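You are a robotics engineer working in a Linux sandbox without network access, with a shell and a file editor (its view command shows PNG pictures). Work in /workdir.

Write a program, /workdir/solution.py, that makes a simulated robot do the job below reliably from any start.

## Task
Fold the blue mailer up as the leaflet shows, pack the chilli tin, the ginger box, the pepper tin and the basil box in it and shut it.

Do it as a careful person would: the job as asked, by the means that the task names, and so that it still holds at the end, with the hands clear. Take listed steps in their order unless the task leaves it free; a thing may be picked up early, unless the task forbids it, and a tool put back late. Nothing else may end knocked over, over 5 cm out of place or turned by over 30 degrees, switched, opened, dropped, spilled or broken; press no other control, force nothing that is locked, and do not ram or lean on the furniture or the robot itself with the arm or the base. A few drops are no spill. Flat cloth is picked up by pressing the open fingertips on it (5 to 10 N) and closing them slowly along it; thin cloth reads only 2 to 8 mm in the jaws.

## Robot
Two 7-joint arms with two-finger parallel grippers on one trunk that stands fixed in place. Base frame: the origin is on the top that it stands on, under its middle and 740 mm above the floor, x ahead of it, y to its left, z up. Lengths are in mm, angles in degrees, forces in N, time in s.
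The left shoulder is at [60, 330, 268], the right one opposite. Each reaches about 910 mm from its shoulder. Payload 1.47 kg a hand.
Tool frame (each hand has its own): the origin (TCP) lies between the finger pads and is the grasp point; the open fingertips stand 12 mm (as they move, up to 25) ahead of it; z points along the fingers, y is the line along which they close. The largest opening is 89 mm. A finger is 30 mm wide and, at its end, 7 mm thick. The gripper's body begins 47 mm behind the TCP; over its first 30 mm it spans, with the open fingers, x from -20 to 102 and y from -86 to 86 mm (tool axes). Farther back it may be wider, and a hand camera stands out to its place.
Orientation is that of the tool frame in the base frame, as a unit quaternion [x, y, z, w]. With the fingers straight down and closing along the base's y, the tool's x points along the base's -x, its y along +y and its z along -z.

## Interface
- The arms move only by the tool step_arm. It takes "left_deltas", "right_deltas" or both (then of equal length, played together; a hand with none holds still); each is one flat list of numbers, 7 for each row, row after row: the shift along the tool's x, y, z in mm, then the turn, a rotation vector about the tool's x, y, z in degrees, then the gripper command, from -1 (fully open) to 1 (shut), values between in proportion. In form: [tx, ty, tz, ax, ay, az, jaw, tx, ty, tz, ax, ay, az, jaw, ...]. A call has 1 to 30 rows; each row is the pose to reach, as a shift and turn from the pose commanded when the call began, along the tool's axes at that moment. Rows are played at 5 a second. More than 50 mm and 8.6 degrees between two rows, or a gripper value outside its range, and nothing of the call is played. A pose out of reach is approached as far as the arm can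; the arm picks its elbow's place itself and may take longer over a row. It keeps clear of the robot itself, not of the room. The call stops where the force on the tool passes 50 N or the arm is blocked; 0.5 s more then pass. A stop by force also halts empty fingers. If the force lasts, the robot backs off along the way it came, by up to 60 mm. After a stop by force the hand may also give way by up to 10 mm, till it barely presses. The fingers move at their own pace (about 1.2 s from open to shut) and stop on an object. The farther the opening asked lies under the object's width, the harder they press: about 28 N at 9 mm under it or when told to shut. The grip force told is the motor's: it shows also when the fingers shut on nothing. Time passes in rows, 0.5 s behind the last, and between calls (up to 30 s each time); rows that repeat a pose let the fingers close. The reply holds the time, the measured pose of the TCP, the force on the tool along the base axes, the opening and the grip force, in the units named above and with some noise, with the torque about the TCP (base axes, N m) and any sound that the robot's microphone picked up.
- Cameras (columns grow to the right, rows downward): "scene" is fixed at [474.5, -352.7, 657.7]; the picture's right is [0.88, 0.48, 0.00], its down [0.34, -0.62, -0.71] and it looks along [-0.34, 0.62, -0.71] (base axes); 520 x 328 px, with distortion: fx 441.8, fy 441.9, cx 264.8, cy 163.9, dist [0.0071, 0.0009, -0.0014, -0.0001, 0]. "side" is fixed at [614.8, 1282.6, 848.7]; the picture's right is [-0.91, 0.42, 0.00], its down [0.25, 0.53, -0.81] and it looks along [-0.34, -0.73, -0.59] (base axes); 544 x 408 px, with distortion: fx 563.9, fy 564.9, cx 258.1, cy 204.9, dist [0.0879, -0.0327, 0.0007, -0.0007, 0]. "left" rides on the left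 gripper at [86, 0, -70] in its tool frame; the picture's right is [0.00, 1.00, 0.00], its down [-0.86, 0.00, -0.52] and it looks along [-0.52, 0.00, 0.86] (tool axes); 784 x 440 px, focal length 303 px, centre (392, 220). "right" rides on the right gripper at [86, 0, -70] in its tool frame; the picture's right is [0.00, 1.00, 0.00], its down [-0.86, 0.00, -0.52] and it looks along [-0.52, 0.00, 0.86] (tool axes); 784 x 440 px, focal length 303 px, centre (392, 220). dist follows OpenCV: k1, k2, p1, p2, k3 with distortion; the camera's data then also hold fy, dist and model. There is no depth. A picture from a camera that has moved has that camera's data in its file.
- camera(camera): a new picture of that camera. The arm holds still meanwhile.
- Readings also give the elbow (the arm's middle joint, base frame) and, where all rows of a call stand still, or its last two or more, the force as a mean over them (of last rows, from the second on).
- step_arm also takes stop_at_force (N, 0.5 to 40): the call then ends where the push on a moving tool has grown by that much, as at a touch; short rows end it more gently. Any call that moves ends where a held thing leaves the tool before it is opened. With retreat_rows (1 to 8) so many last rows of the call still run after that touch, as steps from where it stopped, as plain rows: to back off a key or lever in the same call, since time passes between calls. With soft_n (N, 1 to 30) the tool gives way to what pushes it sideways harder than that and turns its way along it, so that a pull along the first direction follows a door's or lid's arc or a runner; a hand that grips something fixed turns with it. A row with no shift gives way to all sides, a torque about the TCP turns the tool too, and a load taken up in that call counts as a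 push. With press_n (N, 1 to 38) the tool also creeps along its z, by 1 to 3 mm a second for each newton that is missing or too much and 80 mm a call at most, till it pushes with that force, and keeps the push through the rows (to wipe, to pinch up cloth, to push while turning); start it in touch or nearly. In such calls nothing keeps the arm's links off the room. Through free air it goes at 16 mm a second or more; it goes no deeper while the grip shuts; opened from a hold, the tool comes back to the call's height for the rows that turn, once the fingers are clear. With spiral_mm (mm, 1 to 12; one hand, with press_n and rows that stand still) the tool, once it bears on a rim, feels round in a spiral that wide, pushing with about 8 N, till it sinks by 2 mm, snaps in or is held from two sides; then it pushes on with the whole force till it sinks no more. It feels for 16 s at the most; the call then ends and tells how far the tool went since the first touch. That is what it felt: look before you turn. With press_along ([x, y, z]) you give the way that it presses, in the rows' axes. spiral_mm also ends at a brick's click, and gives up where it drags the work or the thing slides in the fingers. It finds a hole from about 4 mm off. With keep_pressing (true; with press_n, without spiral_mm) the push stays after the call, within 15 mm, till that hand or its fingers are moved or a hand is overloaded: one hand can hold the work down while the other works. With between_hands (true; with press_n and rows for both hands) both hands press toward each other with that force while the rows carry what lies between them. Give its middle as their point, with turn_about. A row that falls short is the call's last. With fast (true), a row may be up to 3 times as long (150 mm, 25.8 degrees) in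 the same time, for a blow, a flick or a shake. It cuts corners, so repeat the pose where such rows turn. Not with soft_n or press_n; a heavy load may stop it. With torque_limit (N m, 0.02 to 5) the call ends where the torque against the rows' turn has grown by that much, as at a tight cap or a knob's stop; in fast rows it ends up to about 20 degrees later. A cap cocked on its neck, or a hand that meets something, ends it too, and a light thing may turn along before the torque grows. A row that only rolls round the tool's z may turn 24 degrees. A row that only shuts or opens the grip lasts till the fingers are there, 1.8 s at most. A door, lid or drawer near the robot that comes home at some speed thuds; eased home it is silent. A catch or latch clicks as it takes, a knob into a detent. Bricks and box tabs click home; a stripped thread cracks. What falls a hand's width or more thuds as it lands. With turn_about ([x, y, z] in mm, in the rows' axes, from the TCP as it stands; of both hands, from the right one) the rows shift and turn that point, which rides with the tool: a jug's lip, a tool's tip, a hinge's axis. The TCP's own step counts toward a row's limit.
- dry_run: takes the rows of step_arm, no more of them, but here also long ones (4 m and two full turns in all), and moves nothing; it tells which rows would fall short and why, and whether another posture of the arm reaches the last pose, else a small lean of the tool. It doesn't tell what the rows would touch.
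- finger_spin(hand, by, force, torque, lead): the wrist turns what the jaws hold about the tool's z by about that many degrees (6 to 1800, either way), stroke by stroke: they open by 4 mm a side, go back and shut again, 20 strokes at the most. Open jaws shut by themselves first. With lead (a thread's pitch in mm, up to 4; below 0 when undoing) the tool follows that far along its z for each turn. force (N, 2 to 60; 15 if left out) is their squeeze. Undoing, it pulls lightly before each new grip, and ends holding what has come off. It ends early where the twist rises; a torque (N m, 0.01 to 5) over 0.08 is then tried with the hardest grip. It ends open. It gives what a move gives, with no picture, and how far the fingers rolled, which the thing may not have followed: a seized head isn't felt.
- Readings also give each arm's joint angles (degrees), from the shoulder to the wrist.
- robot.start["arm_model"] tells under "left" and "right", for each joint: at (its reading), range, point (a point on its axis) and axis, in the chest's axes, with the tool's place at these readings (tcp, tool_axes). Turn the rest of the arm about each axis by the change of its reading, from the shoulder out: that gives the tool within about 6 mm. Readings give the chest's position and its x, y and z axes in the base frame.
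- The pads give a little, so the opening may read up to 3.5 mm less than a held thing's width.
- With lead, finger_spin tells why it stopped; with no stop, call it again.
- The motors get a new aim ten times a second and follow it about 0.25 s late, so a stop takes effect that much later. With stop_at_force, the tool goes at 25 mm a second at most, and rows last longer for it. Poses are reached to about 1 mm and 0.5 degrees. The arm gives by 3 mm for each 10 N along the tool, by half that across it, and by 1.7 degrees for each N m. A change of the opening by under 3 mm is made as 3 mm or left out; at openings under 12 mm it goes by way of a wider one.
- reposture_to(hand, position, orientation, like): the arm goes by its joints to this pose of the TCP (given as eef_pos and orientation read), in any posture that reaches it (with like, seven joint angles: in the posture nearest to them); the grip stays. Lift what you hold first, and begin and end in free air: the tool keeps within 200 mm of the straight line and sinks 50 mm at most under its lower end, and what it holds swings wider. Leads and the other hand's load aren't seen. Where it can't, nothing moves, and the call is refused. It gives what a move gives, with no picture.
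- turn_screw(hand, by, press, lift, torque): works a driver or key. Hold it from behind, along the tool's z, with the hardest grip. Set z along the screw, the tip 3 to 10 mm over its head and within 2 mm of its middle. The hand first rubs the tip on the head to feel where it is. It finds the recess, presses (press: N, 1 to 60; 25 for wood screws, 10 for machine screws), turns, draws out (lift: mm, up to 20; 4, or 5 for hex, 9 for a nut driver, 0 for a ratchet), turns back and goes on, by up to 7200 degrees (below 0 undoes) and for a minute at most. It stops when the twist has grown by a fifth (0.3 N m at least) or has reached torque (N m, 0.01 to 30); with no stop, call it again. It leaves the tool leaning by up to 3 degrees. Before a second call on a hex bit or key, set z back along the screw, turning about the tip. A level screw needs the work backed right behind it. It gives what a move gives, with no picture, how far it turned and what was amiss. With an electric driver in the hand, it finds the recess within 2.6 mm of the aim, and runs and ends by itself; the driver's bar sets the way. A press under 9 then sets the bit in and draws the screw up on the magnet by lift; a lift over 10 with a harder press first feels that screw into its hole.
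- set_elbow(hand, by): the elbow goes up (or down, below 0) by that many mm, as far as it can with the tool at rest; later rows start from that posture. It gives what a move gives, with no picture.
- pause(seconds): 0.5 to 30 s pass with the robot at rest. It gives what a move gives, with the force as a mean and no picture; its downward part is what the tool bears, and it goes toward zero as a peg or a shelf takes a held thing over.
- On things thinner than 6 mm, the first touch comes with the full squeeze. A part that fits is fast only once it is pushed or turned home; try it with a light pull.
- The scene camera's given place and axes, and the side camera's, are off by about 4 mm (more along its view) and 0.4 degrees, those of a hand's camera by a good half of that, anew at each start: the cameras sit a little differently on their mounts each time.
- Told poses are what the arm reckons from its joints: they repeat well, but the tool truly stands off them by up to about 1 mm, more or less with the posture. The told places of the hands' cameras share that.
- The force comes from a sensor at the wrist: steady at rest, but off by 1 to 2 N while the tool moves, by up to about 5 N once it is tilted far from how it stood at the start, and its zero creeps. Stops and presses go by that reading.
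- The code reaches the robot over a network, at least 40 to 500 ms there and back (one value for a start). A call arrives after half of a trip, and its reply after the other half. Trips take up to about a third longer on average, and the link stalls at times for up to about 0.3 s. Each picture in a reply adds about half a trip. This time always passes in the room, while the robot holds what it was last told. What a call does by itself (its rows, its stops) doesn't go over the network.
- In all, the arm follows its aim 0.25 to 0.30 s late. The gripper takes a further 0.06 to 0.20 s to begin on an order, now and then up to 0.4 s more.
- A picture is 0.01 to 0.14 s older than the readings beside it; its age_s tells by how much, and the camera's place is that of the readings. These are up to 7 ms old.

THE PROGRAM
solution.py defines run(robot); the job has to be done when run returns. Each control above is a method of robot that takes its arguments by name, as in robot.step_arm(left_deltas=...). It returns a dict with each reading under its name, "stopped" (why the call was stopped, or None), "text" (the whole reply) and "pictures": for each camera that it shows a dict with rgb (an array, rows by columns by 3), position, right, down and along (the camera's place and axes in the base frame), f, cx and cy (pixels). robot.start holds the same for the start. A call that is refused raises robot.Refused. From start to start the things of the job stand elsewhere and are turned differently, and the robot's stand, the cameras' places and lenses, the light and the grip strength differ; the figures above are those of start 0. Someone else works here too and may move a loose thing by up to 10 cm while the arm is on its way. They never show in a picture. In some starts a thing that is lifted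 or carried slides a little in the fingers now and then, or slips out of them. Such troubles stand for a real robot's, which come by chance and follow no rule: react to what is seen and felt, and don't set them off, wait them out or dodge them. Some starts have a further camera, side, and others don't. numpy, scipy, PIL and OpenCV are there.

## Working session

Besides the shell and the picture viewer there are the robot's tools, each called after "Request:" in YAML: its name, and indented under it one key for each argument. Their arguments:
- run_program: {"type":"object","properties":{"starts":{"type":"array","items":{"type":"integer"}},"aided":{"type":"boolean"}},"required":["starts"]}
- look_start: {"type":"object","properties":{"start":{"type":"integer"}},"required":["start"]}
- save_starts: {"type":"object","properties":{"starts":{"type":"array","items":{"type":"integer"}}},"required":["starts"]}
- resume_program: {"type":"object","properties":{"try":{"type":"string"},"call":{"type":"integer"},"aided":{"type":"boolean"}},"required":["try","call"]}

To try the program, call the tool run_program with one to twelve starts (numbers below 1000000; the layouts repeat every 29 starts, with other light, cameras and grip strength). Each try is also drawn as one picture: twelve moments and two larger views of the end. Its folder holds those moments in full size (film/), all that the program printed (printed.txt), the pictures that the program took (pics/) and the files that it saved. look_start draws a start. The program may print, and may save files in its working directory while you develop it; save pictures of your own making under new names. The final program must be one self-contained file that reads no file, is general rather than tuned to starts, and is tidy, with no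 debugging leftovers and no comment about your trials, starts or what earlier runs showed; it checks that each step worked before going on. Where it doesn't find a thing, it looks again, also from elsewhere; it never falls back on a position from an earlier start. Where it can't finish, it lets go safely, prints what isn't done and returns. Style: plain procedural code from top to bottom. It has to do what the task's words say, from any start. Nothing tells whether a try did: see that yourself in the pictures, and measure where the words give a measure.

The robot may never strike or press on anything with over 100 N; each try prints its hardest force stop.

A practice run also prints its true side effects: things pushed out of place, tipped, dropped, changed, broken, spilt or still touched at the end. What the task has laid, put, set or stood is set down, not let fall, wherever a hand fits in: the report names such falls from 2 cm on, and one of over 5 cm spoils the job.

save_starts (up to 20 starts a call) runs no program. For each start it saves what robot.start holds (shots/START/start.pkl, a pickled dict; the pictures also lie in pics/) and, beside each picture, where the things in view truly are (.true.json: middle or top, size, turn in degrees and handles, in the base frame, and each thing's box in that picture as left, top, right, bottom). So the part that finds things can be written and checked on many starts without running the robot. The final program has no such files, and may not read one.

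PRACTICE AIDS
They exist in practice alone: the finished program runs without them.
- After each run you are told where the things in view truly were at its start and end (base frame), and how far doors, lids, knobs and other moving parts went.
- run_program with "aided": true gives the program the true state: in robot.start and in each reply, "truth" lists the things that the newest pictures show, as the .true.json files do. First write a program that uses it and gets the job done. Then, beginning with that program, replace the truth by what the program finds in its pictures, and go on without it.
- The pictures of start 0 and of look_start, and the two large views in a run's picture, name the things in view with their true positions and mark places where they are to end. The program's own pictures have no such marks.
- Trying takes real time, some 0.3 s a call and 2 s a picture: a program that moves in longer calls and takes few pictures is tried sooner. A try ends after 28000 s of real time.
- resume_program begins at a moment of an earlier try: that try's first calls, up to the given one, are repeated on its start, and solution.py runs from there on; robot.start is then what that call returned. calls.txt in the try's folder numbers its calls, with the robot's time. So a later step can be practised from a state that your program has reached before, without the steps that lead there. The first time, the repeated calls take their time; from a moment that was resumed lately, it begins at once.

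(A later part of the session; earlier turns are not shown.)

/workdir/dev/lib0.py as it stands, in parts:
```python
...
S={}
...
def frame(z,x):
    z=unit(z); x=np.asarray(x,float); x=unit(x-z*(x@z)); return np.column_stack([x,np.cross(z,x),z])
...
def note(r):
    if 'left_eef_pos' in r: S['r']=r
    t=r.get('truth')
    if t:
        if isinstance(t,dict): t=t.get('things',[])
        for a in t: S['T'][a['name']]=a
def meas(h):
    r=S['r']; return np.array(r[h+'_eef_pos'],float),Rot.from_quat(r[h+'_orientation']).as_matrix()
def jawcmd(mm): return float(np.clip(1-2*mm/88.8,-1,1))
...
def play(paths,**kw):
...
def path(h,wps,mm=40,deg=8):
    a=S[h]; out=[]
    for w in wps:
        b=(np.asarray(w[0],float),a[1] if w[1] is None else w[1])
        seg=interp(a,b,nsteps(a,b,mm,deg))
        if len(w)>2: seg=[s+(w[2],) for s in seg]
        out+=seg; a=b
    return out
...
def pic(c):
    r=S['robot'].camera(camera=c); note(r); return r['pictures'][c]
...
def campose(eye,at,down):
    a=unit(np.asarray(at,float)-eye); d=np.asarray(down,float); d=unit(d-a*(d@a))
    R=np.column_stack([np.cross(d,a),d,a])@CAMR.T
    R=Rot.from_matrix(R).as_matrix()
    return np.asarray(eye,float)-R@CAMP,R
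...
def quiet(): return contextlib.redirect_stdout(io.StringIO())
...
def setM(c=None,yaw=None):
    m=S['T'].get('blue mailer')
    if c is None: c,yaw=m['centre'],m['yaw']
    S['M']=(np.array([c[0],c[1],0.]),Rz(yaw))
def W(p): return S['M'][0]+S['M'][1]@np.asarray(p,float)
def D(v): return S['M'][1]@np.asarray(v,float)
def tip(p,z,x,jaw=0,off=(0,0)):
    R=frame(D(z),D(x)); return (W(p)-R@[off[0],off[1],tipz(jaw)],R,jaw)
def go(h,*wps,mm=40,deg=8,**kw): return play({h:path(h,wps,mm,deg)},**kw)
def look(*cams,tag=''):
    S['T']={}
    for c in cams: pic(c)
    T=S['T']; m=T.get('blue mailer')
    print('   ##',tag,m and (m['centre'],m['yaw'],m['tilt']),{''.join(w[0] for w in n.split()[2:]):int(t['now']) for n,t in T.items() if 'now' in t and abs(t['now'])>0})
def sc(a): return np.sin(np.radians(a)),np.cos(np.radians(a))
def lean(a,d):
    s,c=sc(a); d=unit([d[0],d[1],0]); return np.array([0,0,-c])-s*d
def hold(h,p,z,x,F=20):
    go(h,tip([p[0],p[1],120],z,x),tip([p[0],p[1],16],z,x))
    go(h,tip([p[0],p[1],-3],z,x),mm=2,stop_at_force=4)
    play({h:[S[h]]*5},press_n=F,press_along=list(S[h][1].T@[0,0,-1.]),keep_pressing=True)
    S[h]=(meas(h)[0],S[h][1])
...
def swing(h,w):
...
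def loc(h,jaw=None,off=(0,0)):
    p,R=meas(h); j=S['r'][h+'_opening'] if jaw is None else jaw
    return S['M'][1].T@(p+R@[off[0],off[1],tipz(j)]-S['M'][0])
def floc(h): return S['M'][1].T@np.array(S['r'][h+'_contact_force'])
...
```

Request:
run_program:
  starts: [2]
  aided: true

```text
start 2: the program ran to its end; ended at 256 s after 175 calls; force stops 0; side effects: parcel is still touched; parcel front is still touched; picture: runs/010_start2/film.png
truly, at the start (base frame, mm): blue mailer middle [296.0, 37.0, 2.0], turned 117.0 degrees; chilli tin middle [126.0, 580.0, 15.0], turned -92.0 degrees; blue mailer inside top [292.0, 35.0, 3.0], turned 117.0 degrees; ginger box middle [206.0, 577.0, 15.0], turned -92.0 degrees; pepper tin middle [286.0, 575.0, 15.0], turned -92.0 degrees; basil box middle [366.0, 572.0, 15.0], turned -92.0 degrees; blue checked towel middle [-26.0, 793.0, 16.0], its own corners [[108.0, 782.0, 1.0], [63.0, 856.0, 5.0], [-166.0, 781.0, 3.0], [-64.0, 656.0, 1.0]], 30% lying open; blue mailer left front ear middle [435.0, -35.0, 2.0], turned to -0.0 degrees (shut 90.0, open 0.0); blue mailer front wall middle [378.0, 79.0, 2.0], turned to 0.0 degrees (shut 90.0, open 0.0); blue mailer left outer wall middle [357.0, -84.0, 2.0], turned to 0.0 degrees (shut 90.0, open 0.0); green napkin middle [253.0, 786.0, 18.0], its own corners [[283.0, 770.0, 1.0], [293.0, 891.0, 10.0], [157.0, 781.0, 51.0], [183.0, 709.0, 1.0]], 30% lying open; blue mailer left wall top middle [373.0, -115.0, 2.0], turned to 0.0 degrees (shut 90.0, open 0.0); blue mailer left inner wall middle [388.0, -145.0, 2.0], turned to 0.0 degrees (shut 90.0, open 0.0); blue mailer right front ear middle [320.0, 192.0, 2.0], turned to -0.0 degrees (shut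 90.0, open 0.0); white parts tray middle [246.0, 576.0, 6.0], turned -92.0 degrees; blue mailer left back ear middle [272.0, -118.0, 2.0], turned to 0.0 degrees (shut 90.0, open 0.0)
truly, at the end (base frame, mm): blue mailer middle [299.0, 33.0, 2.0], turned 117.0 degrees; chilli tin middle [126.0, 580.0, 15.0], turned -92.0 degrees; blue mailer inside top [295.0, 31.0, 3.0], turned 117.0 degrees; ginger box middle [206.0, 577.0, 15.0], turned -92.0 degrees; pepper tin middle [286.0, 575.0, 15.0], turned -92.0 degrees; basil box middle [366.0, 572.0, 15.0], turned -92.0 degrees; blue mailer front wall middle [381.0, 75.0, 2.0], turned to 0.0 degrees (shut 90.0, open 0.0); blue mailer back wall middle [216.0, -10.0, 2.0], turned to 0.0 degrees (shut 90.0, open 0.0); blue mailer right outer wall middle [238.0, 153.0, 2.0], turned to 0.1 degrees (shut 90.0, open 0.0); blue mailer right back ear middle [159.0, 105.0, 2.0], turned to 0.1 degrees (shut 90.0, open 0.0); blue mailer left front ear middle [438.0, -40.0, 2.0], turned to -0.0 degrees (shut 90.0, open 0.0); blue mailer right wall top middle [222.0, 184.0, 2.0], turned to -0.0 degrees (shut 90.0, open 0.0); blue mailer left outer wall middle [360.0, -88.0, 2.0], turned to 0.0 degrees (shut 90.0, open 0.0); blue mailer right front ear middle [323.0, 188.0, 2.0], turned to 0.0 degrees (shut 90.0, open 0.0); blue mailer right inner wall middle [206.0, 215.0, 2.0], turned to -0.0 degrees (shut 90.0, open 0.0); blue mailer left wall top middle [375.0, -119.0, 2.0], turned to -0.0 degrees (shut 90.0, open 0.0)
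truly, parts that move: blue mailer left front ear turns from 90 (shut) to 0 (open) degrees: -0 at the start, -0 to -0 on the way, -0 at the end; blue mailer front wall turns from 90 (shut) to 0 (open) degrees: 0 at the start, 0 to 0 on the way, 0 at the end; blue mailer left outer wall turns from 90 (shut) to 0 (open) degrees: 0 at the start, 0 to 0 on the way, 0 at the end; blue mailer left wall top turns from 90 (shut) to 0 (open) degrees: 0 at the start, 0 to 0 on the way, -0 at the end; blue mailer left inner wall turns from 90 (shut) to 0 (open) degrees: 0 at the start, 0 to 0 on the way, 0 at the end; blue mailer right front ear turns from 90 (shut) to 0 (open) degrees: -0 at the start, -0 to -0 on the way, 0 at the end; blue mailer left back ear turns from 90 (shut) to 0 (open) degrees: 0 at the start, 0 to 0 on the way, 0 at the end; blue mailer left lid wing turns from 90 (shut) to 0 (open) degrees: 0 at the start, 0 to 0 on the way, 0 at the end
```

```bash
cd /workdir; cat $(ls -d runs/* | tail -1)/log.txt | cut -c1-190
```

```text
t=25.9 right [397.1  55.4  84.7] err [0.8 1.  0.2] 0.5 F [0.1, -0.1, 0.0] op 79.9  
t=27.0 right [396.7  55.   32.7] err [0.4 0.6 0.2] 0.4 F [0.2, -0.1, 0.3] op 79.9  
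t=28.9 right [396.5  54.5  24.7] err [0.2 0.1 5.2] 0.5 F [-0.2, -0.2, 0.4] op 79.9 row 6 (right hand): force 
t=30.0 right [397.1  54.4  25. ] err [ 0.8 -0.  -0.4] 0.4 F [-0.3, -0.4, 0.1] op 79.9  
t=33.5 right [386.7  49.5  26.4] err [2.  1.  1.2] 0.2 F [0.9, -0.2, 2.8] op 80.3  
touch [ -29.9 -122.2    2. ] [-0.6 -0.7  2.8] 80.3 L [11.1  1.3 28.4]   ##  ([296.0, 36.0, 2.0], 117.0, 0) {}
t=35.1 right [379.5  46.   27.2] err [-7.2 -3.6  2. ] 0.3 F [1.6, 0.7, 2.8] op 80.3  
0 [ -29.7 -114.3    2.9] [-0.1 -1.7  2.8] 80.3 L [11.1  1.2 28.7]   ##  ([296.0, 36.0, 2.0], 117.0, 0) {}
t=37.2 right [364.5  37.8  29.5] err [-15.1  -8.1   0.3] 0.3 F [0.1, 0.1, -0.3] op 79.9  
4 [-30.2 -97.    4.9] [ 0.  -0.1 -0.3] 79.9 L [10.9  1.4 28.3]   ##  ([296.0, 36.0, 2.0], 117.0, 0) {}
t=39.6 right [341.   25.7  33. ] err [-23.3 -12.4  -0.2] 0.3 F [-0.2, -0.1, 0.0] op 79.9  
8 [-30.3 -70.6   8.4] [0.  0.2 0. ] 79.9 L [10.7  1.5 28.4]   ##  ([296.0, 36.0, 2.0], 117.0, 0) {}
t=41.8 right [320.9  15.2  37.3] err [-19.8 -10.9   0.1] 0.3 F [0.2, -0.1, -0.1] op 79.9  
12 [-30.6 -47.9  12.7] [-0.2 -0.1 -0.1] 79.9 L [10.5  1.2 27.9]   ##  ([296.0, 36.0, 2.0], 117.0, 0) {}
t=44.1 right [310.8   8.9  40.9] err [-9.7 -6.9 -0.3] 1.3 F [6.4, 3.0, -2.5] op 79.9  
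16 [-32.4 -35.7  15.8] [-0.2 -7.1 -2.5] 79.9 L [10.1  4.5 31. ]   ##  ([296.0, 36.0, 2.0], 117.0, 0) {}
t=46.3 right [309.6   7.1  44.7] err [-0.  -3.2 -0.5] 1.6 F [8.5, 2.6, -4.8] op 79.9  
20 [-33.6 -33.7  19.5] [-1.5 -8.8 -4.8] 79.9 L [10.4  4.8 31.5]   ##  ([296.0, 35.0, 2.0], 117.0, 0) {}
   ##  ([296.0, 35.0, 2.0], 117.0, 0) {}
at 45 [-27.9 -91.6  32.2] [ 0.2 -0.1  0. ] 79.9 L [ 9.   2.9 28.1]   ##  ([297.0, 35.0, 2.0], 117.0, 0) {}
rel 45 [ -28.  -132.1   44.9] [0.1 0.  0.1] 79.9 L [ 8.9  2.5 30.8]   ##  ([297.0, 35.0, 2.0], 117.0, 0) {}
   ## rel+10 45 ([297.0, 35.0, 2.0], 117.0, 0) {}
at 60 [-28.  -82.1  39.4] [ 0.   0.1 -0.1] 79.9 L [ 7.6  2.5 30. ]   ##  ([297.0, 35.0, 2.0], 117.0, 0) {}
rel 60 [ -27.3 -132.1   45.4] [0.  0.2 0.1] 79.9 L [ 7.4  2.4 29.4]   ##  ([297.0, 35.0, 2.0], 117.0, 0) {}
   ## rel+10 60 ([297.0, 34.0, 2.0], 117.0, 0) {}
at 75 [-27.6 -71.8  44.1] [-0.1  0.   0.2] 79.9 L [ 6.5  2.  28.8]   ##  ([298.0, 34.0, 2.0], 117.0, 0) {}
rel 75 [ -27.9 -132.3   45.1] [0.1 0.3 0. ] 79.9 L [ 6.4  1.9 28.9]   ##  ([298.0, 34.0, 2.0], 117.0, 0) {}
   ## rel+10 75 ([298.0, 34.0, 2.0], 117.0, 0) {'row': 0}
at 90 [-27.5 -60.4  46.1] [ 0.1  0.  -0.2] 79.9 L [ 5.1  1.4 28.1]   ##  ([298.0, 34.0, 2.0], 117.0, 0) {'row': 0}
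rel 90 [ -27.7 -132.3   44.6] [ 0.1  0.5 -0.1] 79.9 L [ 5.   1.6 27.9]   ##  ([298.0, 34.0, 2.0], 117.0, 0) {'row': 0}
   ## rel+10 90 ([298.0, 34.0, 2.0], 117.0, 0) {'row': 0}
at 110 [-27.5 -45.3  44.1] [ 0.   0.2 -0.2] 79.9 L [ 6.3 -0.1 31. ]   ##  ([298.0, 34.0, 2.0], 117.0, 0) {'row': 0, 'rbe': 0}
rel 110 [ -27.4 -132.2   44.5] [-0.2  0.2 -0.2] 79.9 L [ 6.5 -0.3 31.1]   ##  ([298.0, 33.0, 2.0], 117.0, 0) {'row': 0, 'rbe': 0}
   ## rel+10 110 ([298.0, 33.0, 2.0], 117.0, 0) {'row': 0, 'rbe': 0}
at 130 [-28.5 -37.5  40.3] [-0.4 -9.4  4.5] 79.9 L [ 4.1  4.  30.9]   ##  ([299.0, 33.0, 2.0], 117.0, 0) {'row': 0, 'rbe': 0}
rel 130 [ -27.5 -132.5   43.9] [-0.3  0.6 -0.1] 79.9 L [ 4.9  1.9 30.1]   ##  ([299.0, 33.0, 2.0], 117.0, 0) {'row': 0, 'rbe': 0}
   ## rel+10 130 ([299.0, 33.0, 2.0], 117.0, 0) {'row': 0, 'rbe': 0}
at 150 [-29.4 -31.6  31. ] [ -2.2 -15.6   8.3] 79.9 L [ 3.5  6.6 30.1]   ##  ([298.0, 33.0, 2.0], 117.0, 0) {'row': 0, 'rbe': 0}
rel 150 [ -27.3 -133.4   43.9] [ 0.1  0.5 -0.1] 79.9 L [ 5.1  1.8 30.1]   ##  ([299.0, 33.0, 2.0], 117.0, 0) {'row': 0, 'rbe': 0}
   ## rel+10 150 ([299.0, 33.0, 2.0], 117.0, 0) {'row': 0, 'rbe': 0}
   ##  ([299.0, 33.0, 2.0], 117.0, 0) {'row': 0, 'rbe': 0}
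```

```bash
cd /workdir; cat > dev/e7.py <<'E'
def main(robot):
    setM()
    dn=[0,0,-1]
    h='right'
    with quiet():
        swing(h,([330,-200,200],frame(dn,[0,-1,0])))
        swing('left',tip([50,30,200],dn,[0,1,0]))
        hold('left',[50,30],dn,[0,1,0],30)
    u=-35; X=[-1,0,0]; L=63
    for mode,t,dz,F in (('side',0,-.5,8),('side',-5,-.5,8),('side',-15,-.5,8),('pad',4,-.5,8),('pad',12,-.5,8),('back',0,-.5,8),('back',10,-.5,8),('side',0,0.5,8),('side',0,-.5,6)):
        z=lean(t,[0,-1]); j=80 if mode=='pad' else 0
        if mode=='pad': x=X; off=(0,-j/2*np.sign(frame(z,x)[1,1]))
        elif mode=='back': x=X; off=(0,4.3*np.sign(frame(z,x)[1,1]))
        else: x=[0,-1,0]; off=(-15,0)
        T=lambda v,zz: tip([u,v,zz],z,x,j,off)
        def rep(tag): print('  ',tag,loc(h,j,off)[1:],floc(h)[1:],end='')
        print('\n',mode,t,dz,F)
        with quiet():
            swing(h,T(-133,30)); go(h,T(-133,6))
            go(h,T(-133,-5),mm=1.5,stop_at_force=3)
            z0=loc(h,j,off)[2]
            go(h,T(-133,z0+dz))
            go(h,T(-117,z0+dz),mm=1,stop_at_force=4)
        rep('touch')
        if loc(h,j,off)[2]>z0+1.5 or not S['r']['stopped']:
            with quiet(): go(h,T(-120,20),T(-140,20))
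            continue
        v0=loc(h,j,off)[1]
        pa=list(S[h][1].T@D([0,1,0]))
        zc=z0+dz
        for zz in (0,4,10):
            v=loc(h,j,off)[1]; S[h]=T(v,zc)[:2]; zc=z0+zz
            with quiet(): play({h:path(h,[T(v,zc)],mm=1)+[T(v,zc)]*2},press_n=F,press_along=pa)
            rep(zz)
            if loc(h,j,off)[1]>v0+6: break
        look('scene')
        S[h]=(meas(h)[0],S[h][1])
        if F!=6:
            with quiet(): go(h,T(-140,20),T(-110,20),T(-110,2.5),T(-110,20),T(-140,20),mm=10)
    look('right')
    def rep(tag,cam='scene'):
        print(tag,loc(h,j,off),floc(h),'L',floc('left'),end=''); look(cam)
    for a in (45,60,75,90,110,130,150):
        with quiet():
          P=[]
          for b in range(15,a+1,5):
            s,c=sc(b); r=45
            P.append(T(-61.5-r*c-1.5*s,1.5+r*s-1.5*c) if b>=90 else T(-61.5-63*c-1.5*s,max(10,r*s-5)))
          go(h,*P,mm=10)
          play({h:[S[h]]*3})
        rep(f'at {a}')
        with quiet():
            go(h,T(-135,45),mm=15)
            play({h:[S[h]]*3})
        rep(f'rel {a}')
        if S['T']['blue mailer front wall']['now']<1: break
        robot.pause(seconds=10)
        look('scene',tag=f'rel+10 {a}')
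        with quiet(): go(h,T(-135,3),T(-120,6),mm=15)
    look('right','left','side')
E
cat dev/lib0.py dev/e7.py > solution.py
```

```text
(no output)
```

Request:
run_program:
  starts: [2]
  aided: true

```text
start 2: the program ran to its end; ended at 185 s after 104 calls; force stops 0; side effects: parcel is still touched; picture: runs/011_start2/film.png
truly, at the start (base frame, mm): blue mailer middle [296.0, 37.0, 2.0], turned 117.0 degrees; chilli tin middle [126.0, 580.0, 15.0], turned -92.0 degrees; blue mailer inside top [292.0, 35.0, 3.0], turned 117.0 degrees; ginger box middle [206.0, 577.0, 15.0], turned -92.0 degrees; pepper tin middle [286.0, 575.0, 15.0], turned -92.0 degrees; basil box middle [366.0, 572.0, 15.0], turned -92.0 degrees; blue checked towel middle [-26.0, 793.0, 16.0], its own corners [[108.0, 782.0, 1.0], [63.0, 856.0, 5.0], [-166.0, 781.0, 3.0], [-64.0, 656.0, 1.0]], 30% lying open; blue mailer left front ear middle [435.0, -35.0, 2.0], turned to -0.0 degrees (shut 90.0, open 0.0); blue mailer front wall middle [378.0, 79.0, 2.0], turned to 0.0 degrees (shut 90.0, open 0.0); blue mailer left outer wall middle [357.0, -84.0, 2.0], turned to 0.0 degrees (shut 90.0, open 0.0); green napkin middle [253.0, 786.0, 18.0], its own corners [[283.0, 770.0, 1.0], [293.0, 891.0, 10.0], [157.0, 781.0, 51.0], [183.0, 709.0, 1.0]], 30% lying open; blue mailer left wall top middle [373.0, -115.0, 2.0], turned to 0.0 degrees (shut 90.0, open 0.0); blue mailer left inner wall middle [388.0, -145.0, 2.0], turned to 0.0 degrees (shut 90.0, open 0.0); blue mailer right front ear middle [320.0, 192.0, 2.0], turned to -0.0 degrees (shut 90.0, open 0.0); white parts tray middle [246.0, 576.0, 6.0], turned -92.0 degrees; blue mailer left back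 ear middle [272.0, -118.0, 2.0], turned to 0.0 degrees (shut 90.0, open 0.0)
truly, at the end (base frame, mm): blue mailer middle [296.0, 29.0, 2.0], turned 114.0 degrees; chilli tin middle [126.0, 580.0, 15.0], turned -92.0 degrees; blue mailer inside top [292.0, 27.0, 3.0], turned 114.0 degrees; ginger box middle [206.0, 577.0, 15.0], turned -92.0 degrees; pepper tin middle [286.0, 575.0, 15.0], turned -92.0 degrees; basil box middle [366.0, 572.0, 15.0], turned -92.0 degrees; blue mailer back wall middle [211.0, -9.0, 2.0], turned to 0.0 degrees (shut 90.0, open 0.0); blue mailer front wall middle [380.0, 67.0, 2.0], turned to 0.0 degrees (shut 90.0, open 0.0); blue mailer right outer wall middle [241.0, 152.0, 2.0], turned to 0.1 degrees (shut 90.0, open 0.0); blue mailer right back ear middle [160.0, 108.0, 2.0], turned to 0.1 degrees (shut 90.0, open 0.0); blue mailer right wall top middle [226.0, 184.0, 2.0], turned to -0.0 degrees (shut 90.0, open 0.0); blue mailer left front ear middle [432.0, -50.0, 2.0], turned to -0.0 degrees (shut 90.0, open 0.0); blue mailer right front ear middle [327.0, 183.0, 2.0], turned to 0.0 degrees (shut 90.0, open 0.0); blue mailer right inner wall middle [212.0, 215.0, 2.0], turned to -0.0 degrees (shut 90.0, open 0.0); blue mailer lid middle [127.0, -46.0, 2.0], turned to -0.0 degrees (shut 90.0, open 0.0); blue mailer right lid wing middle [79.0, 58.0, 2.0], turned to 0.0 degrees (shut 90.0, open 0.0)
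truly, parts that move: blue mailer left front ear turns from 90 (shut) to 0 (open) degrees: -0 at the start, -0 to -0 on the way, -0 at the end; blue mailer front wall turns from 90 (shut) to 0 (open) degrees: 0 at the start, 0 to 10.6 on the way, 0 at the end; blue mailer left outer wall turns from 90 (shut) to 0 (open) degrees: 0 at the start, 0 to 0 on the way, 0 at the end; blue mailer left wall top turns from 90 (shut) to 0 (open) degrees: 0 at the start, 0 to 0 on the way, 0 at the end; blue mailer left inner wall turns from 90 (shut) to 0 (open) degrees: 0 at the start, 0 to 0 on the way, 0 at the end; blue mailer right front ear turns from 90 (shut) to 0 (open) degrees: -0 at the start, -0 to -0 on the way, 0 at the end; blue mailer left back ear turns from 90 (shut) to 0 (open) degrees: 0 at the start, 0 to 0 on the way, 0 at the end; blue mailer left lid wing turns from 90 (shut) to 0 (open) degrees: 0 at the start, 0 to 0 on the way, 0 at the end
```

```bash
cd /workdir; cat $(ls -d runs/* | tail -1)/log.txt | cut -c1-230
```

```text
 side 0 -0.5 8
   touch [-126.8   -1. ] [0.5 1.2]   0 [-122.8    0.9] [-7.   0.1]   4 [-122.1    4.7] [-6.9 -0.6]   10 [-121.     9.9] [-7.9 -1.5]   ##  ([295.0, 34.0, 2.0], 116.0, 0) {'fw': 9}

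 side -5 -0.5 8
   touch [-126.5   -0.9] [0.6 1. ]   0 [-122.1    1.3] [-7.3 -0.4]   4 [-121.     4.6] [-7.3 -0.3]   10 [-120.3   10.6] [-7.7 -2. ]   ##  ([295.0, 33.0, 2.0], 116.0, 0) {'fw': 10, 'row': 0}

 side -15 -0.5 8
   touch [-124.1   -0.8] [0.7 1.4]   0 [-121.6    1.4] [-7.3  0. ]   4 [-121.2    4.5] [-7.1 -0.2]   10 [-119.7   10.4] [-7.5 -1.3]   ##  ([295.0, 32.0, 2.0], 115.0, 0) {'fw': 8, 'row': 0}

 pad 4 -0.5 8
   touch [-120.3   -0.7] [-2.2  0.7]   0 [-119.4    0.8] [-7.3 -0.4]   4 [-119.     4.5] [-7.1 -0.3]   10 [-118.    10.1] [-7.2 -1.5]   ##  ([295.0, 31.0, 2.0], 115.0, 0) {'fw': 9, 'row': 0}

 pad 12 -0.5 8
   touch [-119.5    0.4] [-2.1  0.3]   0 [-118.7    1.7] [-7.1 -0.4]   4 [-118.1    4.9] [-7.6 -0.4]   10 [-117.    10.6] [-7.2 -0.9]   ##  ([295.0, 30.0, 2.0], 115.0, 0) {'fw': 9, 'row': 0, 'rbe': 0}

 back 0 -0.5 8
   touch [-122.5   -1. ] [-1.6  0.2]   0 [-121.6    0.5] [-6.9 -0.2]   4 [-120.9    4.6] [-8.1 -0.9]   10 [-119.8   10.6] [-7.8 -1.6]   ##  ([295.0, 30.0, 2.0], 114.0, 0) {'fw': 10, 'row': 0, 'rbe': 0}

 back 10 -0.5 8
   touch [-123.2    0.7] [0.  1.4]   0 [-115.5    2.6] [-1.3  2.7]   ##  ([296.0, 30.0, 2.0], 114.0, 0) {'row': 0, 'rbe': 0}

 side 0 0.5 8
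   touch [-119.8   -0.2] [-1.  -0.2]   0 [-119.6    1. ] [-6.7  0.3]   4 [-119.2    5. ] [-7.2 -0.9]   10 [-118.1   10.3] [-7.4 -2. ]   ##  ([296.0, 29.0, 2.0], 114.0, 0) {'fw': 9, 'row': 0, 'rbe': 0}

 side 0 -0.5 6
   touch [-124.9   -0.9] [0.3 0.8]   0 [-119.4   -0.3] [-2.6 -0.5]   4 [-119.1    3.9] [-6.1 -0.3]   10 [-118.4    9.5] [-5.3 -2.1]   ##  ([296.0, 29.0, 2.0], 114.0, 0) {'fw': 8, 'row': 0, 'rbe': 0}
   ##  ([296.0, 29.0, 2.0], 114.0, 0) {'fw': 8, 'row': 0, 'rbe': 0}
at 45 [ -34.9 -104.4   26.2] [-0.1 -0.2 -0.5] L [ 4.   3.7 29.8]   ##  ([296.0, 29.0, 2.0], 114.0, 0) {'row': 0, 'rbe': 0}
rel 45 [ -34.6 -131.4   44.6] [-0.2  0.2 -0.2] L [ 3.4  3.6 29.7]   ##  ([296.0, 29.0, 2.0], 114.0, 0) {'row': 0, 'rbe': 0}
   ##  ([296.0, 29.0, 2.0], 114.0, 0) {'row': 0, 'rbe': 0}
```

```bash
cd /workdir; sed -i "s/abs(t\['now'\])>0}/abs(t['now'])>=1}/" dev/lib0.py; cat > dev/e8.py <<'E'
def main(robot):
    setM()
    dn=[0,0,-1]
    h='right'
    with quiet():
        swing(h,([330,-200,200],frame(dn,[0,-1,0])))
        swing('left',tip([40,40,200],dn,[0,1,0]))
        hold('left',[40,40],dn,[0,1,0],32)
    u=-10; X=[-1,0,0]; L=63
    z=lean(0,[0,-1]); j=0; x=[0,-1,0]; off=(-15,0)
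    T=lambda v,zz: tip([u,v,zz],z,x,j,off)
    def rep(tag,cam='scene'):
        print(tag,loc(h,j,off),floc(h),'L',floc('left'),end=''); look(cam)
    with quiet():
        swing(h,T(-131,30)); go(h,T(-131,6))
        go(h,T(-131,-5),mm=1.5,stop_at_force=3)
        z0=loc(h,j,off)[2]
        go(h,T(-131,z0+.4))
        go(h,T(-117,z0+.4),mm=1,stop_at_force=4)
    rep('touch')
    pa=lambda a:list(S[h][1].T@D([0,sc(a)[1],-sc(a)[0]]))
    play({h:[S[h]]*4},press_n=12,press_along=pa(0)); S[h]=(meas(h)[0],S[h][1])
    rep('pressed')
    for a0,a1 in ((0,15),(15,30),(30,45)):
        p0=S[h][0]; arc=lambda a:D([0,-L*sc(a)[1],L*sc(a)[0]])
        play({h:[(p0+arc(a)-arc(a0),S[h][1]) for a in list(np.linspace(a0,a1,9)[1:])+[a1]*2]},press_n=12,press_along=pa((a0+a1)/2)); S[h]=(meas(h)[0],S[h][1])
        rep(a1)
    with quiet(): go(h,T(-135,50),mm=10)
    rep('rel'); setM()
    if S['T']['blue mailer front wall']['now']<8: return
    for a in (45,60,75,90,110,130):
        with quiet():
          go(h,T(-135,3),T(-120,4),mm=15)
          P=[]
          for b in range(25,a+1,5):
            s,c=sc(b); r=50
            P.append(T(-61.5-r*c-1.5*s,1.5+r*s-1.5*c) if b>=90 else T(-61.5-63*c-1.5*s,max(5,r*s-5)))
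          go(h,*P,mm=10)
          play({h:[S[h]]*3})
        rep(f'at {a}')
        note(robot.pause(seconds=5)); print('   held',floc(h))
        with quiet():
            go(h,T(-135,45),mm=15)
            play({h:[S[h]]*3})
        rep(f'rel {a}')
        robot.pause(seconds=10)
        look('scene',tag=f'rel+10 {a}')
    look('right','left','side')
E
cat dev/lib0.py dev/e8.py > solution.py
```

```text
(no output)
```

Request:
run_program:
  starts: [2]
  aided: true

```text
start 2: the program ran to its end; ended at 210 s after 86 calls; force stops 0; side effects: parcel is still touched; picture: runs/012_start2/film.png
truly, at the start (base frame, mm): blue mailer middle [296.0, 37.0, 2.0], turned 117.0 degrees; chilli tin middle [126.0, 580.0, 15.0], turned -92.0 degrees; blue mailer inside top [292.0, 35.0, 3.0], turned 117.0 degrees; ginger box middle [206.0, 577.0, 15.0], turned -92.0 degrees; pepper tin middle [286.0, 575.0, 15.0], turned -92.0 degrees; basil box middle [366.0, 572.0, 15.0], turned -92.0 degrees; blue checked towel middle [-26.0, 793.0, 16.0], its own corners [[108.0, 782.0, 1.0], [63.0, 856.0, 5.0], [-166.0, 781.0, 3.0], [-64.0, 656.0, 1.0]], 30% lying open; blue mailer left front ear middle [435.0, -35.0, 2.0], turned to -0.0 degrees (shut 90.0, open 0.0); blue mailer front wall middle [378.0, 79.0, 2.0], turned to 0.0 degrees (shut 90.0, open 0.0); blue mailer left outer wall middle [357.0, -84.0, 2.0], turned to 0.0 degrees (shut 90.0, open 0.0); green napkin middle [253.0, 786.0, 18.0], its own corners [[283.0, 770.0, 1.0], [293.0, 891.0, 10.0], [157.0, 781.0, 51.0], [183.0, 709.0, 1.0]], 30% lying open; blue mailer left wall top middle [373.0, -115.0, 2.0], turned to 0.0 degrees (shut 90.0, open 0.0); blue mailer left inner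 wall middle [388.0, -145.0, 2.0], turned to 0.0 degrees (shut 90.0, open 0.0); blue mailer right front ear middle [320.0, 192.0, 2.0], turned to -0.0 degrees (shut 90.0, open 0.0); white parts tray middle [246.0, 576.0, 6.0], turned -92.0 degrees; blue mailer left back ear middle [272.0, -118.0, 2.0], turned to 0.0 degrees (shut 90.0, open 0.0)
truly, at the end (base frame, mm): blue mailer middle [298.0, 30.0, 2.0], turned 116.0 degrees; chilli tin middle [126.0, 580.0, 15.0], turned -92.0 degrees; blue mailer inside top [294.0, 28.0, 3.0], turned 116.0 degrees; ginger box middle [206.0, 577.0, 15.0], turned -92.0 degrees; pepper tin middle [286.0, 575.0, 15.0], turned -92.0 degrees; basil box middle [366.0, 572.0, 15.0], turned -92.0 degrees; blue mailer back wall middle [214.0, -10.0, 2.0], turned to 0.1 degrees (shut 90.0, open 0.0); blue mailer front wall middle [361.0, 60.0, 32.0], turned to 75.2 degrees (shut 90.0, open 0.0); blue mailer right back ear middle [160.0, 105.0, 2.0], turned to 0.1 degrees (shut 90.0, open 0.0); blue mailer right outer wall middle [239.0, 152.0, 2.0], turned to 0.1 degrees (shut 90.0, open 0.0); blue mailer right wall top middle [224.0, 183.0, 2.0], turned to -0.0 degrees (shut 90.0, open 0.0); blue mailer right front ear middle [305.0, 175.0, 31.0], turned to -0.0 degrees (shut 90.0, open 0.0); blue mailer left front ear middle [416.0, -55.0, 31.0], turned to -0.0 degrees (shut 90.0, open 0.0); blue mailer lid middle [132.0, -50.0, 2.0], turned to -0.1 degrees (shut 90.0, open 0.0); blue mailer right lid wing middle [81.0, 54.0, 2.0], turned to -0.0 degrees (shut 90.0, open 0.0); blue mailer right inner wall middle [209.0, 214.0, 2.0], turned to -0.0 degrees (shut 90.0, open 0.0)
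truly, parts that move: blue mailer left front ear turns from 90 (shut) to 0 (open) degrees: -0 at the start, -0 to -0 on the way, -0 at the end; blue mailer front wall turns from 90 (shut) to 0 (open) degrees: 0 at the start, 0 to 128.3 on the way, 75.2 at the end; blue mailer left outer wall turns from 90 (shut) to 0 (open) degrees: 0 at the start, 0 to 0 on the way, 0 at the end; blue mailer left wall top turns from 90 (shut) to 0 (open) degrees: 0 at the start, 0 to 0 on the way, 0 at the end; blue mailer left inner wall turns from 90 (shut) to 0 (open) degrees: 0 at the start, 0 to 0 on the way, 0 at the end; blue mailer right front ear turns from 90 (shut) to 0 (open) degrees: -0 at the start, -0 to -0 on the way, -0 at the end; blue mailer left back ear turns from 90 (shut) to 0 (open) degrees: 0 at the start, 0 to 0 on the way, 0 at the end; blue mailer left lid wing turns from 90 (shut) to 0 (open) degrees: 0 at the start, 0 to 0 on the way, 0 at the end
```

```bash
cd /workdir; cat $(ls -d runs/* | tail -1)/log.txt | cut -c1-230
```

```text
touch [ -10.1 -124.2    0.2] [-0.1 -1.2 -0.2] L [11.5  2.  32.7]   ##  ([297.0, 36.0, 2.0], 117.0, 0) {}
t=36.5 right [423.5  88.   27.8] err [-1.  -3.   2.2] 0.8 F [9.8, 4.1, -0.7] op 0.0  
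pressed [ -12.4 -122.3    2.2] [ -0.8 -10.6  -0.7] L [ 9.9  2.8 32.3]   ##  ([296.0, 34.0, 2.0], 116.0, 0) {'fw': 2}
t=39.5 right [419.1  85.1  43.3] err [-2.5 -1.9 -0.8] 1.0 F [11.8, 3.5, -1.2] op 0.0  
15 [ -13.  -117.2   17.6] [ -2.2 -12.1  -1.2] L [ 9.3  4.  31.8]   ##  ([296.0, 33.0, 2.0], 116.0, 0) {'fw': 17}
t=42.4 right [412.3  81.7  59.9] err [-1.2 -0.5  1.4] 0.9 F [11.0, 2.6, 2.3] op 0.0  
30 [ -12.9 -109.5   34.3] [ -2.7 -11.    2.3] L [ 9.1  4.4 31.6]   ##  ([296.0, 33.0, 2.0], 116.0, 0) {'fw': 33}
t=45.4 right [364.5  60.3  42. ] err [-38.9 -16.9 -30.9] 0.4 F [-0.1, 0.1, 0.1] op 0.0  
45 [-10.3 -56.7  16.7] [0.1 0.  0.1] L [ 8.8  4.4 31.3]   ##  ([296.0, 33.0, 2.0], 116.0, 0) {'fw': 11}
rel [ -10.3 -134.2   49.4] [-0.2  0.   0. ] L [ 8.4  4.2 30.9]   ##  ([296.0, 33.0, 2.0], 116.0, 0) {'fw': 11}
at 45 [ -10.7 -110.3   31.1] [-0.3 -6.5 -0.3] L [ 7.8  4.1 30.5]   ##  ([296.0, 32.0, 2.0], 116.0, 0) {'fw': 39}
   held [-0.6 -5.8  0.1]
rel 45 [ -10.  -134.4   44.5] [-0.2  0.2  0.1] L [ 7.2  4.3 30.2]   ##  ([296.0, 32.0, 2.0], 116.0, 0) {'fw': 19}
   ## rel+10 45 ([296.0, 32.0, 2.0], 116.0, 0) {'fw': 19}
at 60 [ -9.3 -98.5  40.8] [-0.2 -6.4  2.4] L [ 8.5  3.4 34.1]   ##  ([296.0, 32.0, 2.0], 116.0, 0) {'fw': 54}
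   held [-0.5 -5.8  2.5]
rel 60 [  -9.6 -134.3   44.4] [0.1 0.3 0.2] L [ 6.7  3.1 32.6]   ##  ([297.0, 32.0, 2.0], 116.0, 0) {'fw': 29}
   ## rel+10 60 ([297.0, 31.0, 2.0], 116.0, 0) {'fw': 29}
at 75 [ -9.5 -81.5  45.9] [ 0.2 -4.3  2.6] L [ 6.3  3.1 32.3]   ##  ([297.0, 31.0, 2.0], 116.0, 0) {'fw': 72}
   held [ 0.  -4.   2.4]
rel 75 [  -9.8 -134.7   44.4] [-0.   0.1  0.1] L [ 5.8  3.  32.1]   ##  ([297.0, 31.0, 2.0], 116.0, 0) {'fw': 40}
   ## rel+10 75 ([297.0, 31.0, 2.0], 116.0, 0) {'fw': 40}
at 90 [-10.4 -63.1  50.3] [ 0.3 -3.4  0.1] L [ 5.5  3.  31.3]   ##  ([297.0, 31.0, 2.0], 116.0, 0) {'fw': 90}
   held [-0.1 -3.   0. ]
rel 90 [  -9.7 -134.3   44.8] [0.2 0.2 0.3] L [ 5.2  2.2 31. ]   ##  ([297.0, 31.0, 2.0], 116.0, 0) {'fw': 51}
   ## rel+10 90 ([297.0, 31.0, 2.0], 116.0, 0) {'fw': 51}
at 110 [ -9.8 -46.6  49.3] [ 0.  -3.1  0.2] L [ 4.6  2.4 30.3]   ##  ([298.0, 31.0, 2.0], 116.0, 0) {'fw': 108}
   held [-0.2 -3.   0.2]
rel 110 [  -9.6 -134.5   44.4] [-0.   0.1 -0.3] L [ 4.2  2.  30.4]   ##  ([298.0, 31.0, 2.0], 116.0, 0) {'fw': 63}
   ## rel+10 110 ([298.0, 30.0, 2.0], 116.0, 0) {'fw': 63}
at 130 [ -9.7 -31.4  41.6] [-0.  -3.   1.1] L [ 4.7  2.8 30.6]   ##  ([298.0, 30.0, 2.0], 116.0, 0) {'fw': 128}
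   held [-0.3 -2.5  1.4]
rel 130 [  -9.8 -134.3   44.5] [-0.3  0.3 -0.1] L [ 4.8  2.5 30.5]   ##  ([298.0, 30.0, 2.0], 116.0, 0) {'fw': 75}
   ## rel+10 130 ([298.0, 30.0, 2.0], 116.0, 0) {'fw': 75}
   ##  ([298.0, 30.0, 2.0], 116.0, 0) {'fw': 75}
```

```bash
cd /workdir; cat > dev/e9.py <<'E'
def dry(h,wps):
    p0,R0=S[h]; rows=[]
    for q in wps: rows+=list(R0.T@(np.asarray(q[0],float)-p0))+list(np.degrees(Rot.from_matrix(R0.T@q[1]).as_rotvec()))+[jawcmd(S[h+'jaw'])]
    r=S['robot'].dry_run(**{h+'_deltas':[float(v) for v in rows]}); return r
def main(robot):
    setM(); dn=[0,0,-1]; P={}
    def J(): print('   q',S['r']['left_joint angles'],S['r']['right_joint angles'])
    swing('left',([420,330,300],frame(dn,[1,0,0]),88.8))
    for k,(u,v,z) in enumerate(((0,60,380),(0,200,220),(-130,0,200),(130,0,200),(100,170,170))):
        p,R=campose(W([u,v-20,z]),W([u,v-20,0]),D([0,-1,0]))
        swing('right',(p,R,88.8)); P['blank%d'%k]=pic('right'); J()
    P['M']=S['M']
    p,R=campose([450,-130,330],[450,200,330],[0,0,-1])
    swing('right',(p,R,88.8)); J()
    for k,(x,j) in enumerate((([0,1,0],88.8),([0,1,0],50),([0,1,0],0),([1,0,0],0))):
        swing('left',([450,200,290],frame(dn,x),j)); play({'left':[S['left']]*5})
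        P['hand%d'%k]=pic('right'); P['pose%d'%k]=meas('left'); P['q%d'%k]=S['r']['left_joint angles']
    pickle.dump(P,open('P.pkl','wb'))
    swing('right',([400,-200,300],frame(dn,[0,-1,0]),0))
    swing('left',([400,50,300],frame(dn,[0,1,0]),0))
    for xl,xr in (([0,1,0],[0,-1,0]),([1,0,0],[1,0,0])):
        swing('right',([400,-200,300],frame(dn,xr),0))
        swing('left',([400,50,300],frame(dn,xl),0))
        r=dry('right',[([400,y,300],frame(dn,xr)) for y in range(-190,0,10)]); print({k:v for k,v in r.items() if k!='truth'})
        go('right',([400,-40,300],None),mm=6,stop_at_force=6); J(); pic('scene')
        go('right',([400,-200,300],None))
    swing('left',([420,330,300],frame(dn,[1,0,0]),0))
    swing('right',([300,-60,300],frame(dn,[1,0,0]),0))
    r=dry('right',[([x,0,300],frame(dn,[1,0,0])) for x in range(280,-20,-10)]); print(r['text'])
    r=dry('right',[([60+x,-330,60],frame(dn,[1,0,0])) for x in range(380,80,-10)]); print(r['text'])
E
cat dev/lib0.py dev/e9.py > solution.py
```

```text
(no output)
```

Request:
run_program:
  starts: [27]
  aided: true

```text
start 27: the program ran to its end; ended at 93 s after 43 calls; force stops 0; side effects: none; picture: runs/013_start27/film.png
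truly, at the start (base frame, mm): blue mailer middle [498.0, -298.0, 2.0], turned 112.0 degrees; chilli tin middle [272.0, 52.0, 15.0], turned 147.0 degrees; blue mailer inside top [494.0, -299.0, 3.0], turned 112.0 degrees; ginger box middle [228.0, -15.0, 15.0], turned 147.0 degrees; pepper tin middle [184.0, -82.0, 15.0], turned 147.0 degrees; basil box middle [140.0, -148.0, 15.0], turned 147.0 degrees; blue mailer left back ear middle [459.0, -450.0, 2.0], turned to 0.0 degrees (shut 90.0, open 0.0); blue mailer left lid wing middle [368.0, -473.0, 2.0], turned to 0.0 degrees (shut 90.0, open 0.0); blue mailer back wall middle [411.0, -332.0, 2.0], turned to -0.0 degrees (shut 90.0, open 0.0); blue mailer lid middle [326.0, -366.0, 2.0], turned to -0.0 degrees (shut 90.0, open 0.0); blue mailer left outer wall middle [547.0, -423.0, 2.0], turned to 0.0 degrees (shut 90.0, open 0.0); blue mailer left wall top middle [560.0, -456.0, 2.0], turned to 0.0 degrees (shut 90.0, open 0.0); blue mailer left inner wall middle [573.0, -488.0, 2.0], turned to 0.0 degrees (shut 90.0, open 0.0); blue mailer tuck flap middle [244.0, -398.0, 2.0], turned to -0.0 degrees (shut 90.0, open 0.0); blue mailer right lid wing middle [283.0, -259.0, 2.0], turned to 0.0 degrees (shut 90.0, open 0.0); blue mailer right back ear middle [365.0, -213.0, 2.0], turned to 0.0 degrees (shut 90.0, open 0.0)
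truly, at the end (base frame, mm): blue mailer middle [498.0, -298.0, 2.0], turned 112.0 degrees; chilli tin middle [272.0, 52.0, 15.0], turned 147.0 degrees; blue mailer inside top [494.0, -299.0, 3.0], turned 112.0 degrees; ginger box middle [228.0, -15.0, 15.0], turned 147.0 degrees; pepper tin middle [184.0, -82.0, 15.0], turned 147.0 degrees; basil box middle [140.0, -148.0, 15.0], turned 147.0 degrees; white parts tray middle [206.0, -48.0, 6.0], turned 147.0 degrees; blue mailer right inner wall middle [422.0, -108.0, 2.0], turned to 0.0 degrees (shut 90.0, open 0.0); blue mailer right wall top middle [435.0, -140.0, 2.0], turned to 0.0 degrees (shut 90.0, open 0.0); blue mailer right back ear middle [365.0, -213.0, 2.0], turned to 0.0 degrees (shut 90.0, open 0.0); blue mailer right outer wall middle [448.0, -172.0, 2.0], turned to 0.0 degrees (shut 90.0, open 0.0); blue mailer right lid wing middle [283.0, -259.0, 2.0], turned to 0.0 degrees (shut 90.0, open 0.0); blue mailer right front ear middle [536.0, -146.0, 2.0], turned to -0.0 degrees (shut 90.0, open 0.0); blue mailer back wall middle [411.0, -332.0, 2.0], turned to -0.0 degrees (shut 90.0, open 0.0); blue mailer lid middle [326.0, -366.0, 2.0], turned to -0.0 degrees (shut 90.0, open 0.0)
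truly, parts that move: blue mailer left back ear turns from 90 (shut) to 0 (open) degrees: 0 at the start, 0 to 0 on the way, 0 at the end; blue mailer left lid wing turns from 90 (shut) to 0 (open) degrees: 0 at the start, 0 to 0 on the way, 0 at the end; blue mailer back wall turns from 90 (shut) to 0 (open) degrees: -0 at the start, -0 to -0 on the way, -0 at the end; blue mailer lid turns from 90 (shut) to 0 (open) degrees: -0 at the start, -0 to -0 on the way, -0 at the end; blue mailer left outer wall turns from 90 (shut) to 0 (open) degrees: 0 at the start, 0 to 0 on the way, 0 at the end; blue mailer left wall top turns from 90 (shut) to 0 (open) degrees: 0 at the start, 0 to 0 on the way, 0 at the end; blue mailer left inner wall turns from 90 (shut) to 0 (open) degrees: 0 at the start, 0 to 0 on the way, 0 at the end; blue mailer tuck flap turns from 90 (shut) to 0 (open) degrees: -0 at the start, -0 to -0 on the way, -0 at the end
```

```bash
cd /workdir; cat $(ls -d runs/* | tail -1)/log.txt | cut -c1-900
```

```text
t=5.2 left [420.2 330.3 299.9] err [ 0.2  0.3 -0.1] 0.2 F [0.5, 0.0, -0.3] op 88.9  
t=7.1 right [ 495.7 -299.1  275.7] err [ 0.  -0.2  0.1] 0.3 F [0.4, 0.3, 0.0] op 88.9  
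   q [4.9, -23.2, -4.1, 127.6, -1.6, 75.6, 1.4] [-22.3, 22.4, 39.0, 84.5, -16.9, 109.1, 175.4]
t=9.5 right [ 365.3 -351.6  115.3] err [-0.6 -0.2 -0.3] 0.2 F [-0.1, 0.3, -0.2] op 88.9  
   q [4.9, -23.2, -4.1, 127.6, -1.6, 75.6, 1.4] [-31.5, 3.3, 34.9, 133.5, -11.8, 74.2, 168.2]
t=12.3 right [ 599.8 -397.1   95.1] err [-0.2 -0.1 -0.5] 0.1 F [0.0, 0.5, -0.2] op 88.9  
   q [4.9, -23.2, -4.1, 127.6, -1.6, 75.6, 1.4] [-18.1, 50.7, 27.2, 68.2, -29.2, 96.8, 168.6]
t=15.3 right [ 502.3 -155.8   96. ] err [-0.3  0.1  0.4] 0.1 F [-0.1, 0.3, 0.0] op 88.9  
   q [4.9, -23.1, -4.1, 127.5, -1.6, 75.6, 1.4] [31.0, 35.7, -11.9, 89.4, 5.5, 86.7, 175.4]
t=18.4 right [ 357.  -247.2   66.1] err [0.8 0.2 0.5] 0.0 F [0.0, 0.3, -0.2] op 88.9  
   q [4.9, -23.2, -4.1, 127.6, -1.6, 75.6, 1.4] [32.4, 10.8, -15.2, 133.3, 0.0, 67.3, 174.6]
t=26.7 right [441.1 -80.1 244.8] err [0.4 0.2 0.1] 0.3 F [-0.1, -0.3, -0.1] op 88.9  
t=29.2 right [449.2 -25.7 292.7] err [-0.8 -0.1  0.2] 0.3 F [-0.2, -0.6, -0.1] op 88.9  
   q [4.9, -23.2, -4.1, 127.6, -1.6, 75.6, 1.4] [16.2, 23.6, -7.4, 135.1, 112.1, 117.7, -155.6]
t=32.4 left [450.5 199.8 290.5] err [ 0.5 -0.2  0.5] 0.5 F [0.1, 0.0, 0.0] op 88.9  
t=34.2 left [450.1 200.  290.6] err [ 0.1 -0.   0.6] 0.1 F [0.1, -0.2, 0.3] op 88.9  
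t=36.5 left [450.  199.9 290.6] err [ 0.  -0.1  0.6] 0.1 F [0.1, -0.4, 0.3] op 49.9  
t=38.4 left [450.1 199.9 290.6] err [ 0.1 -0.1  0.6] 0.1 F [0.2, -0.3, 0.3] op 49.9  
t=40.6 left [450.  199.9 290.5] err [ 0.  -0.1  0.5] 0.1 F [0.1, -0.4, 0.4] op 0.0  
t=42.5 left [450.  199.9 290.5] err [ 0.  -0.1  0.5] 0.1 F [0.1, -0.3, 0.2] op 0.0  
t=46.2 left [450.  199.9 290.5] err [ 0.  -0.1  0.5] 0.3 F [0.2, 0.2, 0.6] op 0.0  
t=48.1 left [449.7 200.  290.4] err [-0.3 -0.   0.4] 0.1 F [-0.1, 0.2, 0.5] op 0.0  
t=54.9 right [ 399.8 -200.2  300. ] err [-0.2 -0.2  0. ] 0.4 F [-0.2, 0.2, -0.1] op 0.0  
t=58.1 left [399.5  49.8 300.4] err [-0.5 -0.2  0.4] 0.2 F [0.0, -0.4, -0.3] op 0.0  
t=59.3 right [ 399.7 -200.1  300. ] err [-0.3 -0.1  0. ] 0.4 F [0.0, 0.2, -0.1] op 0.0  
t=60.3 left [399.7  50.2 300.5] err [-0.3  0.2  0.5] 0.3 F [0.6, 0.2, -0.1] op 0.0  
{'stopped': None, 'text': 'right hand would fall short: row 18, 19 (row 18: the arm would meet the other arm; short by 10.0 mm and 0.0 degrees; no clear posture reaches the last pose from here; it does with the tool turned by [11.0, 11.0, 0.0] degrees about the base axes)', 'right hand would fall short': 'row 18, 19 (row 18: the arm would meet the other arm; short by 10.0 mm and 0.0 degrees; no clear posture reaches the last pose from here; it does with the tool turned by [11.0, 11.0, 0.0] degrees about the base axes)', 'pictures': {}}
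t=67.9 right [400.5 -56.6 299.9] err [  0.5 -16.6  -0.1] 0.4 F [-0.5, -0.6, 0.3] op 0.0 row 26 (right hand): force (hand on the other arm) 
   q [7.7, -8.8, 29.0, 113.4, 4.8, 74.4, 125.1] [-3.5, -11.2, 38.5, 114.3, 7.5, 74.2, 122.7]
t=70.2 right [ 398.9 -200.2  301.4] err [-1.1 -0.2  1.4] 0.2 F [0.0, 0.2, -0.1] op 0.0  
t=73.2 right [ 399.5 -200.   301.1] err [-0.5  0.   1.1] 0.5 F [-0.1, 0.2, -0.1] op 0.0  
t=76.3 left [401.1  52.7 299.7] err [ 1.1  2.7 -0.3] 0.5 F [0.1, 0.1, 0.0] op 0.0  
{'stopped': None, 'text': 'right hand would fall short: row 18, 19 (row 18: the arm would meet the other arm; short by 6.0 mm and 0.0 degrees; no clear posture reaches the last pose from here; it does with the tool turned by [15.0, 0.0, 0.0] degrees about the base axes)', 'right hand would fall short': 'row 18, 19 (row 18: the arm would meet the other arm; short by 6.0 mm and 0.0 degrees; no clear posture reaches the last pose from here; it does with the tool turned by [15.0, 0.0, 0.0] degrees about the base axes)', 'pictures': {}}
t=84.2 right [399.6 -48.2 300.1] err [-0.4 -8.2  0.1] 0.4 F [-0.4, -0.3, -0.1] op 0.0 row 27 (right hand): force (hand on the other arm) 
   q [14.0, -8.5, 22.7, 113.8, 4.2, 74.1, 35.5] [14.6, -8.0, 23.6, 113.0, 3.1, 74.5, 36.9]
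t=87.2 right [ 399.5 -199.6  300.7] err [-0.5  0.4  0.7] 0.1 F [-0.3, 0.5, -0.2] op 0.0  
t=89.5 left [421.1 335.6 296.5] err [ 1.1  5.6 -3.5] 0.7 F [0.0, -0.1, 0.2] op 0.0  
t=92.0 right [300.2 -59.8 300.2] err [0.2 0.2 0.2] 0.3 F [-0.1, 0.2, -0.2] op 0.0  
right hand would fall short: row 30 (row 30: the arm would meet the robot's body; short by 11.0 mm and 0.0 degrees; no clear posture reaches the last pose from here; it does with the tool turned by [30.0, 0.0, 0.0] degrees about the base axes)
right hand would fall short: row 23, 24, 25, 26, 27, 28, 29, 30 (row 23: joint 4 at its end (1 is at the shoulder); short by 6.0 mm and 0.0 degrees; no clear posture reaches the last pose from here)
```

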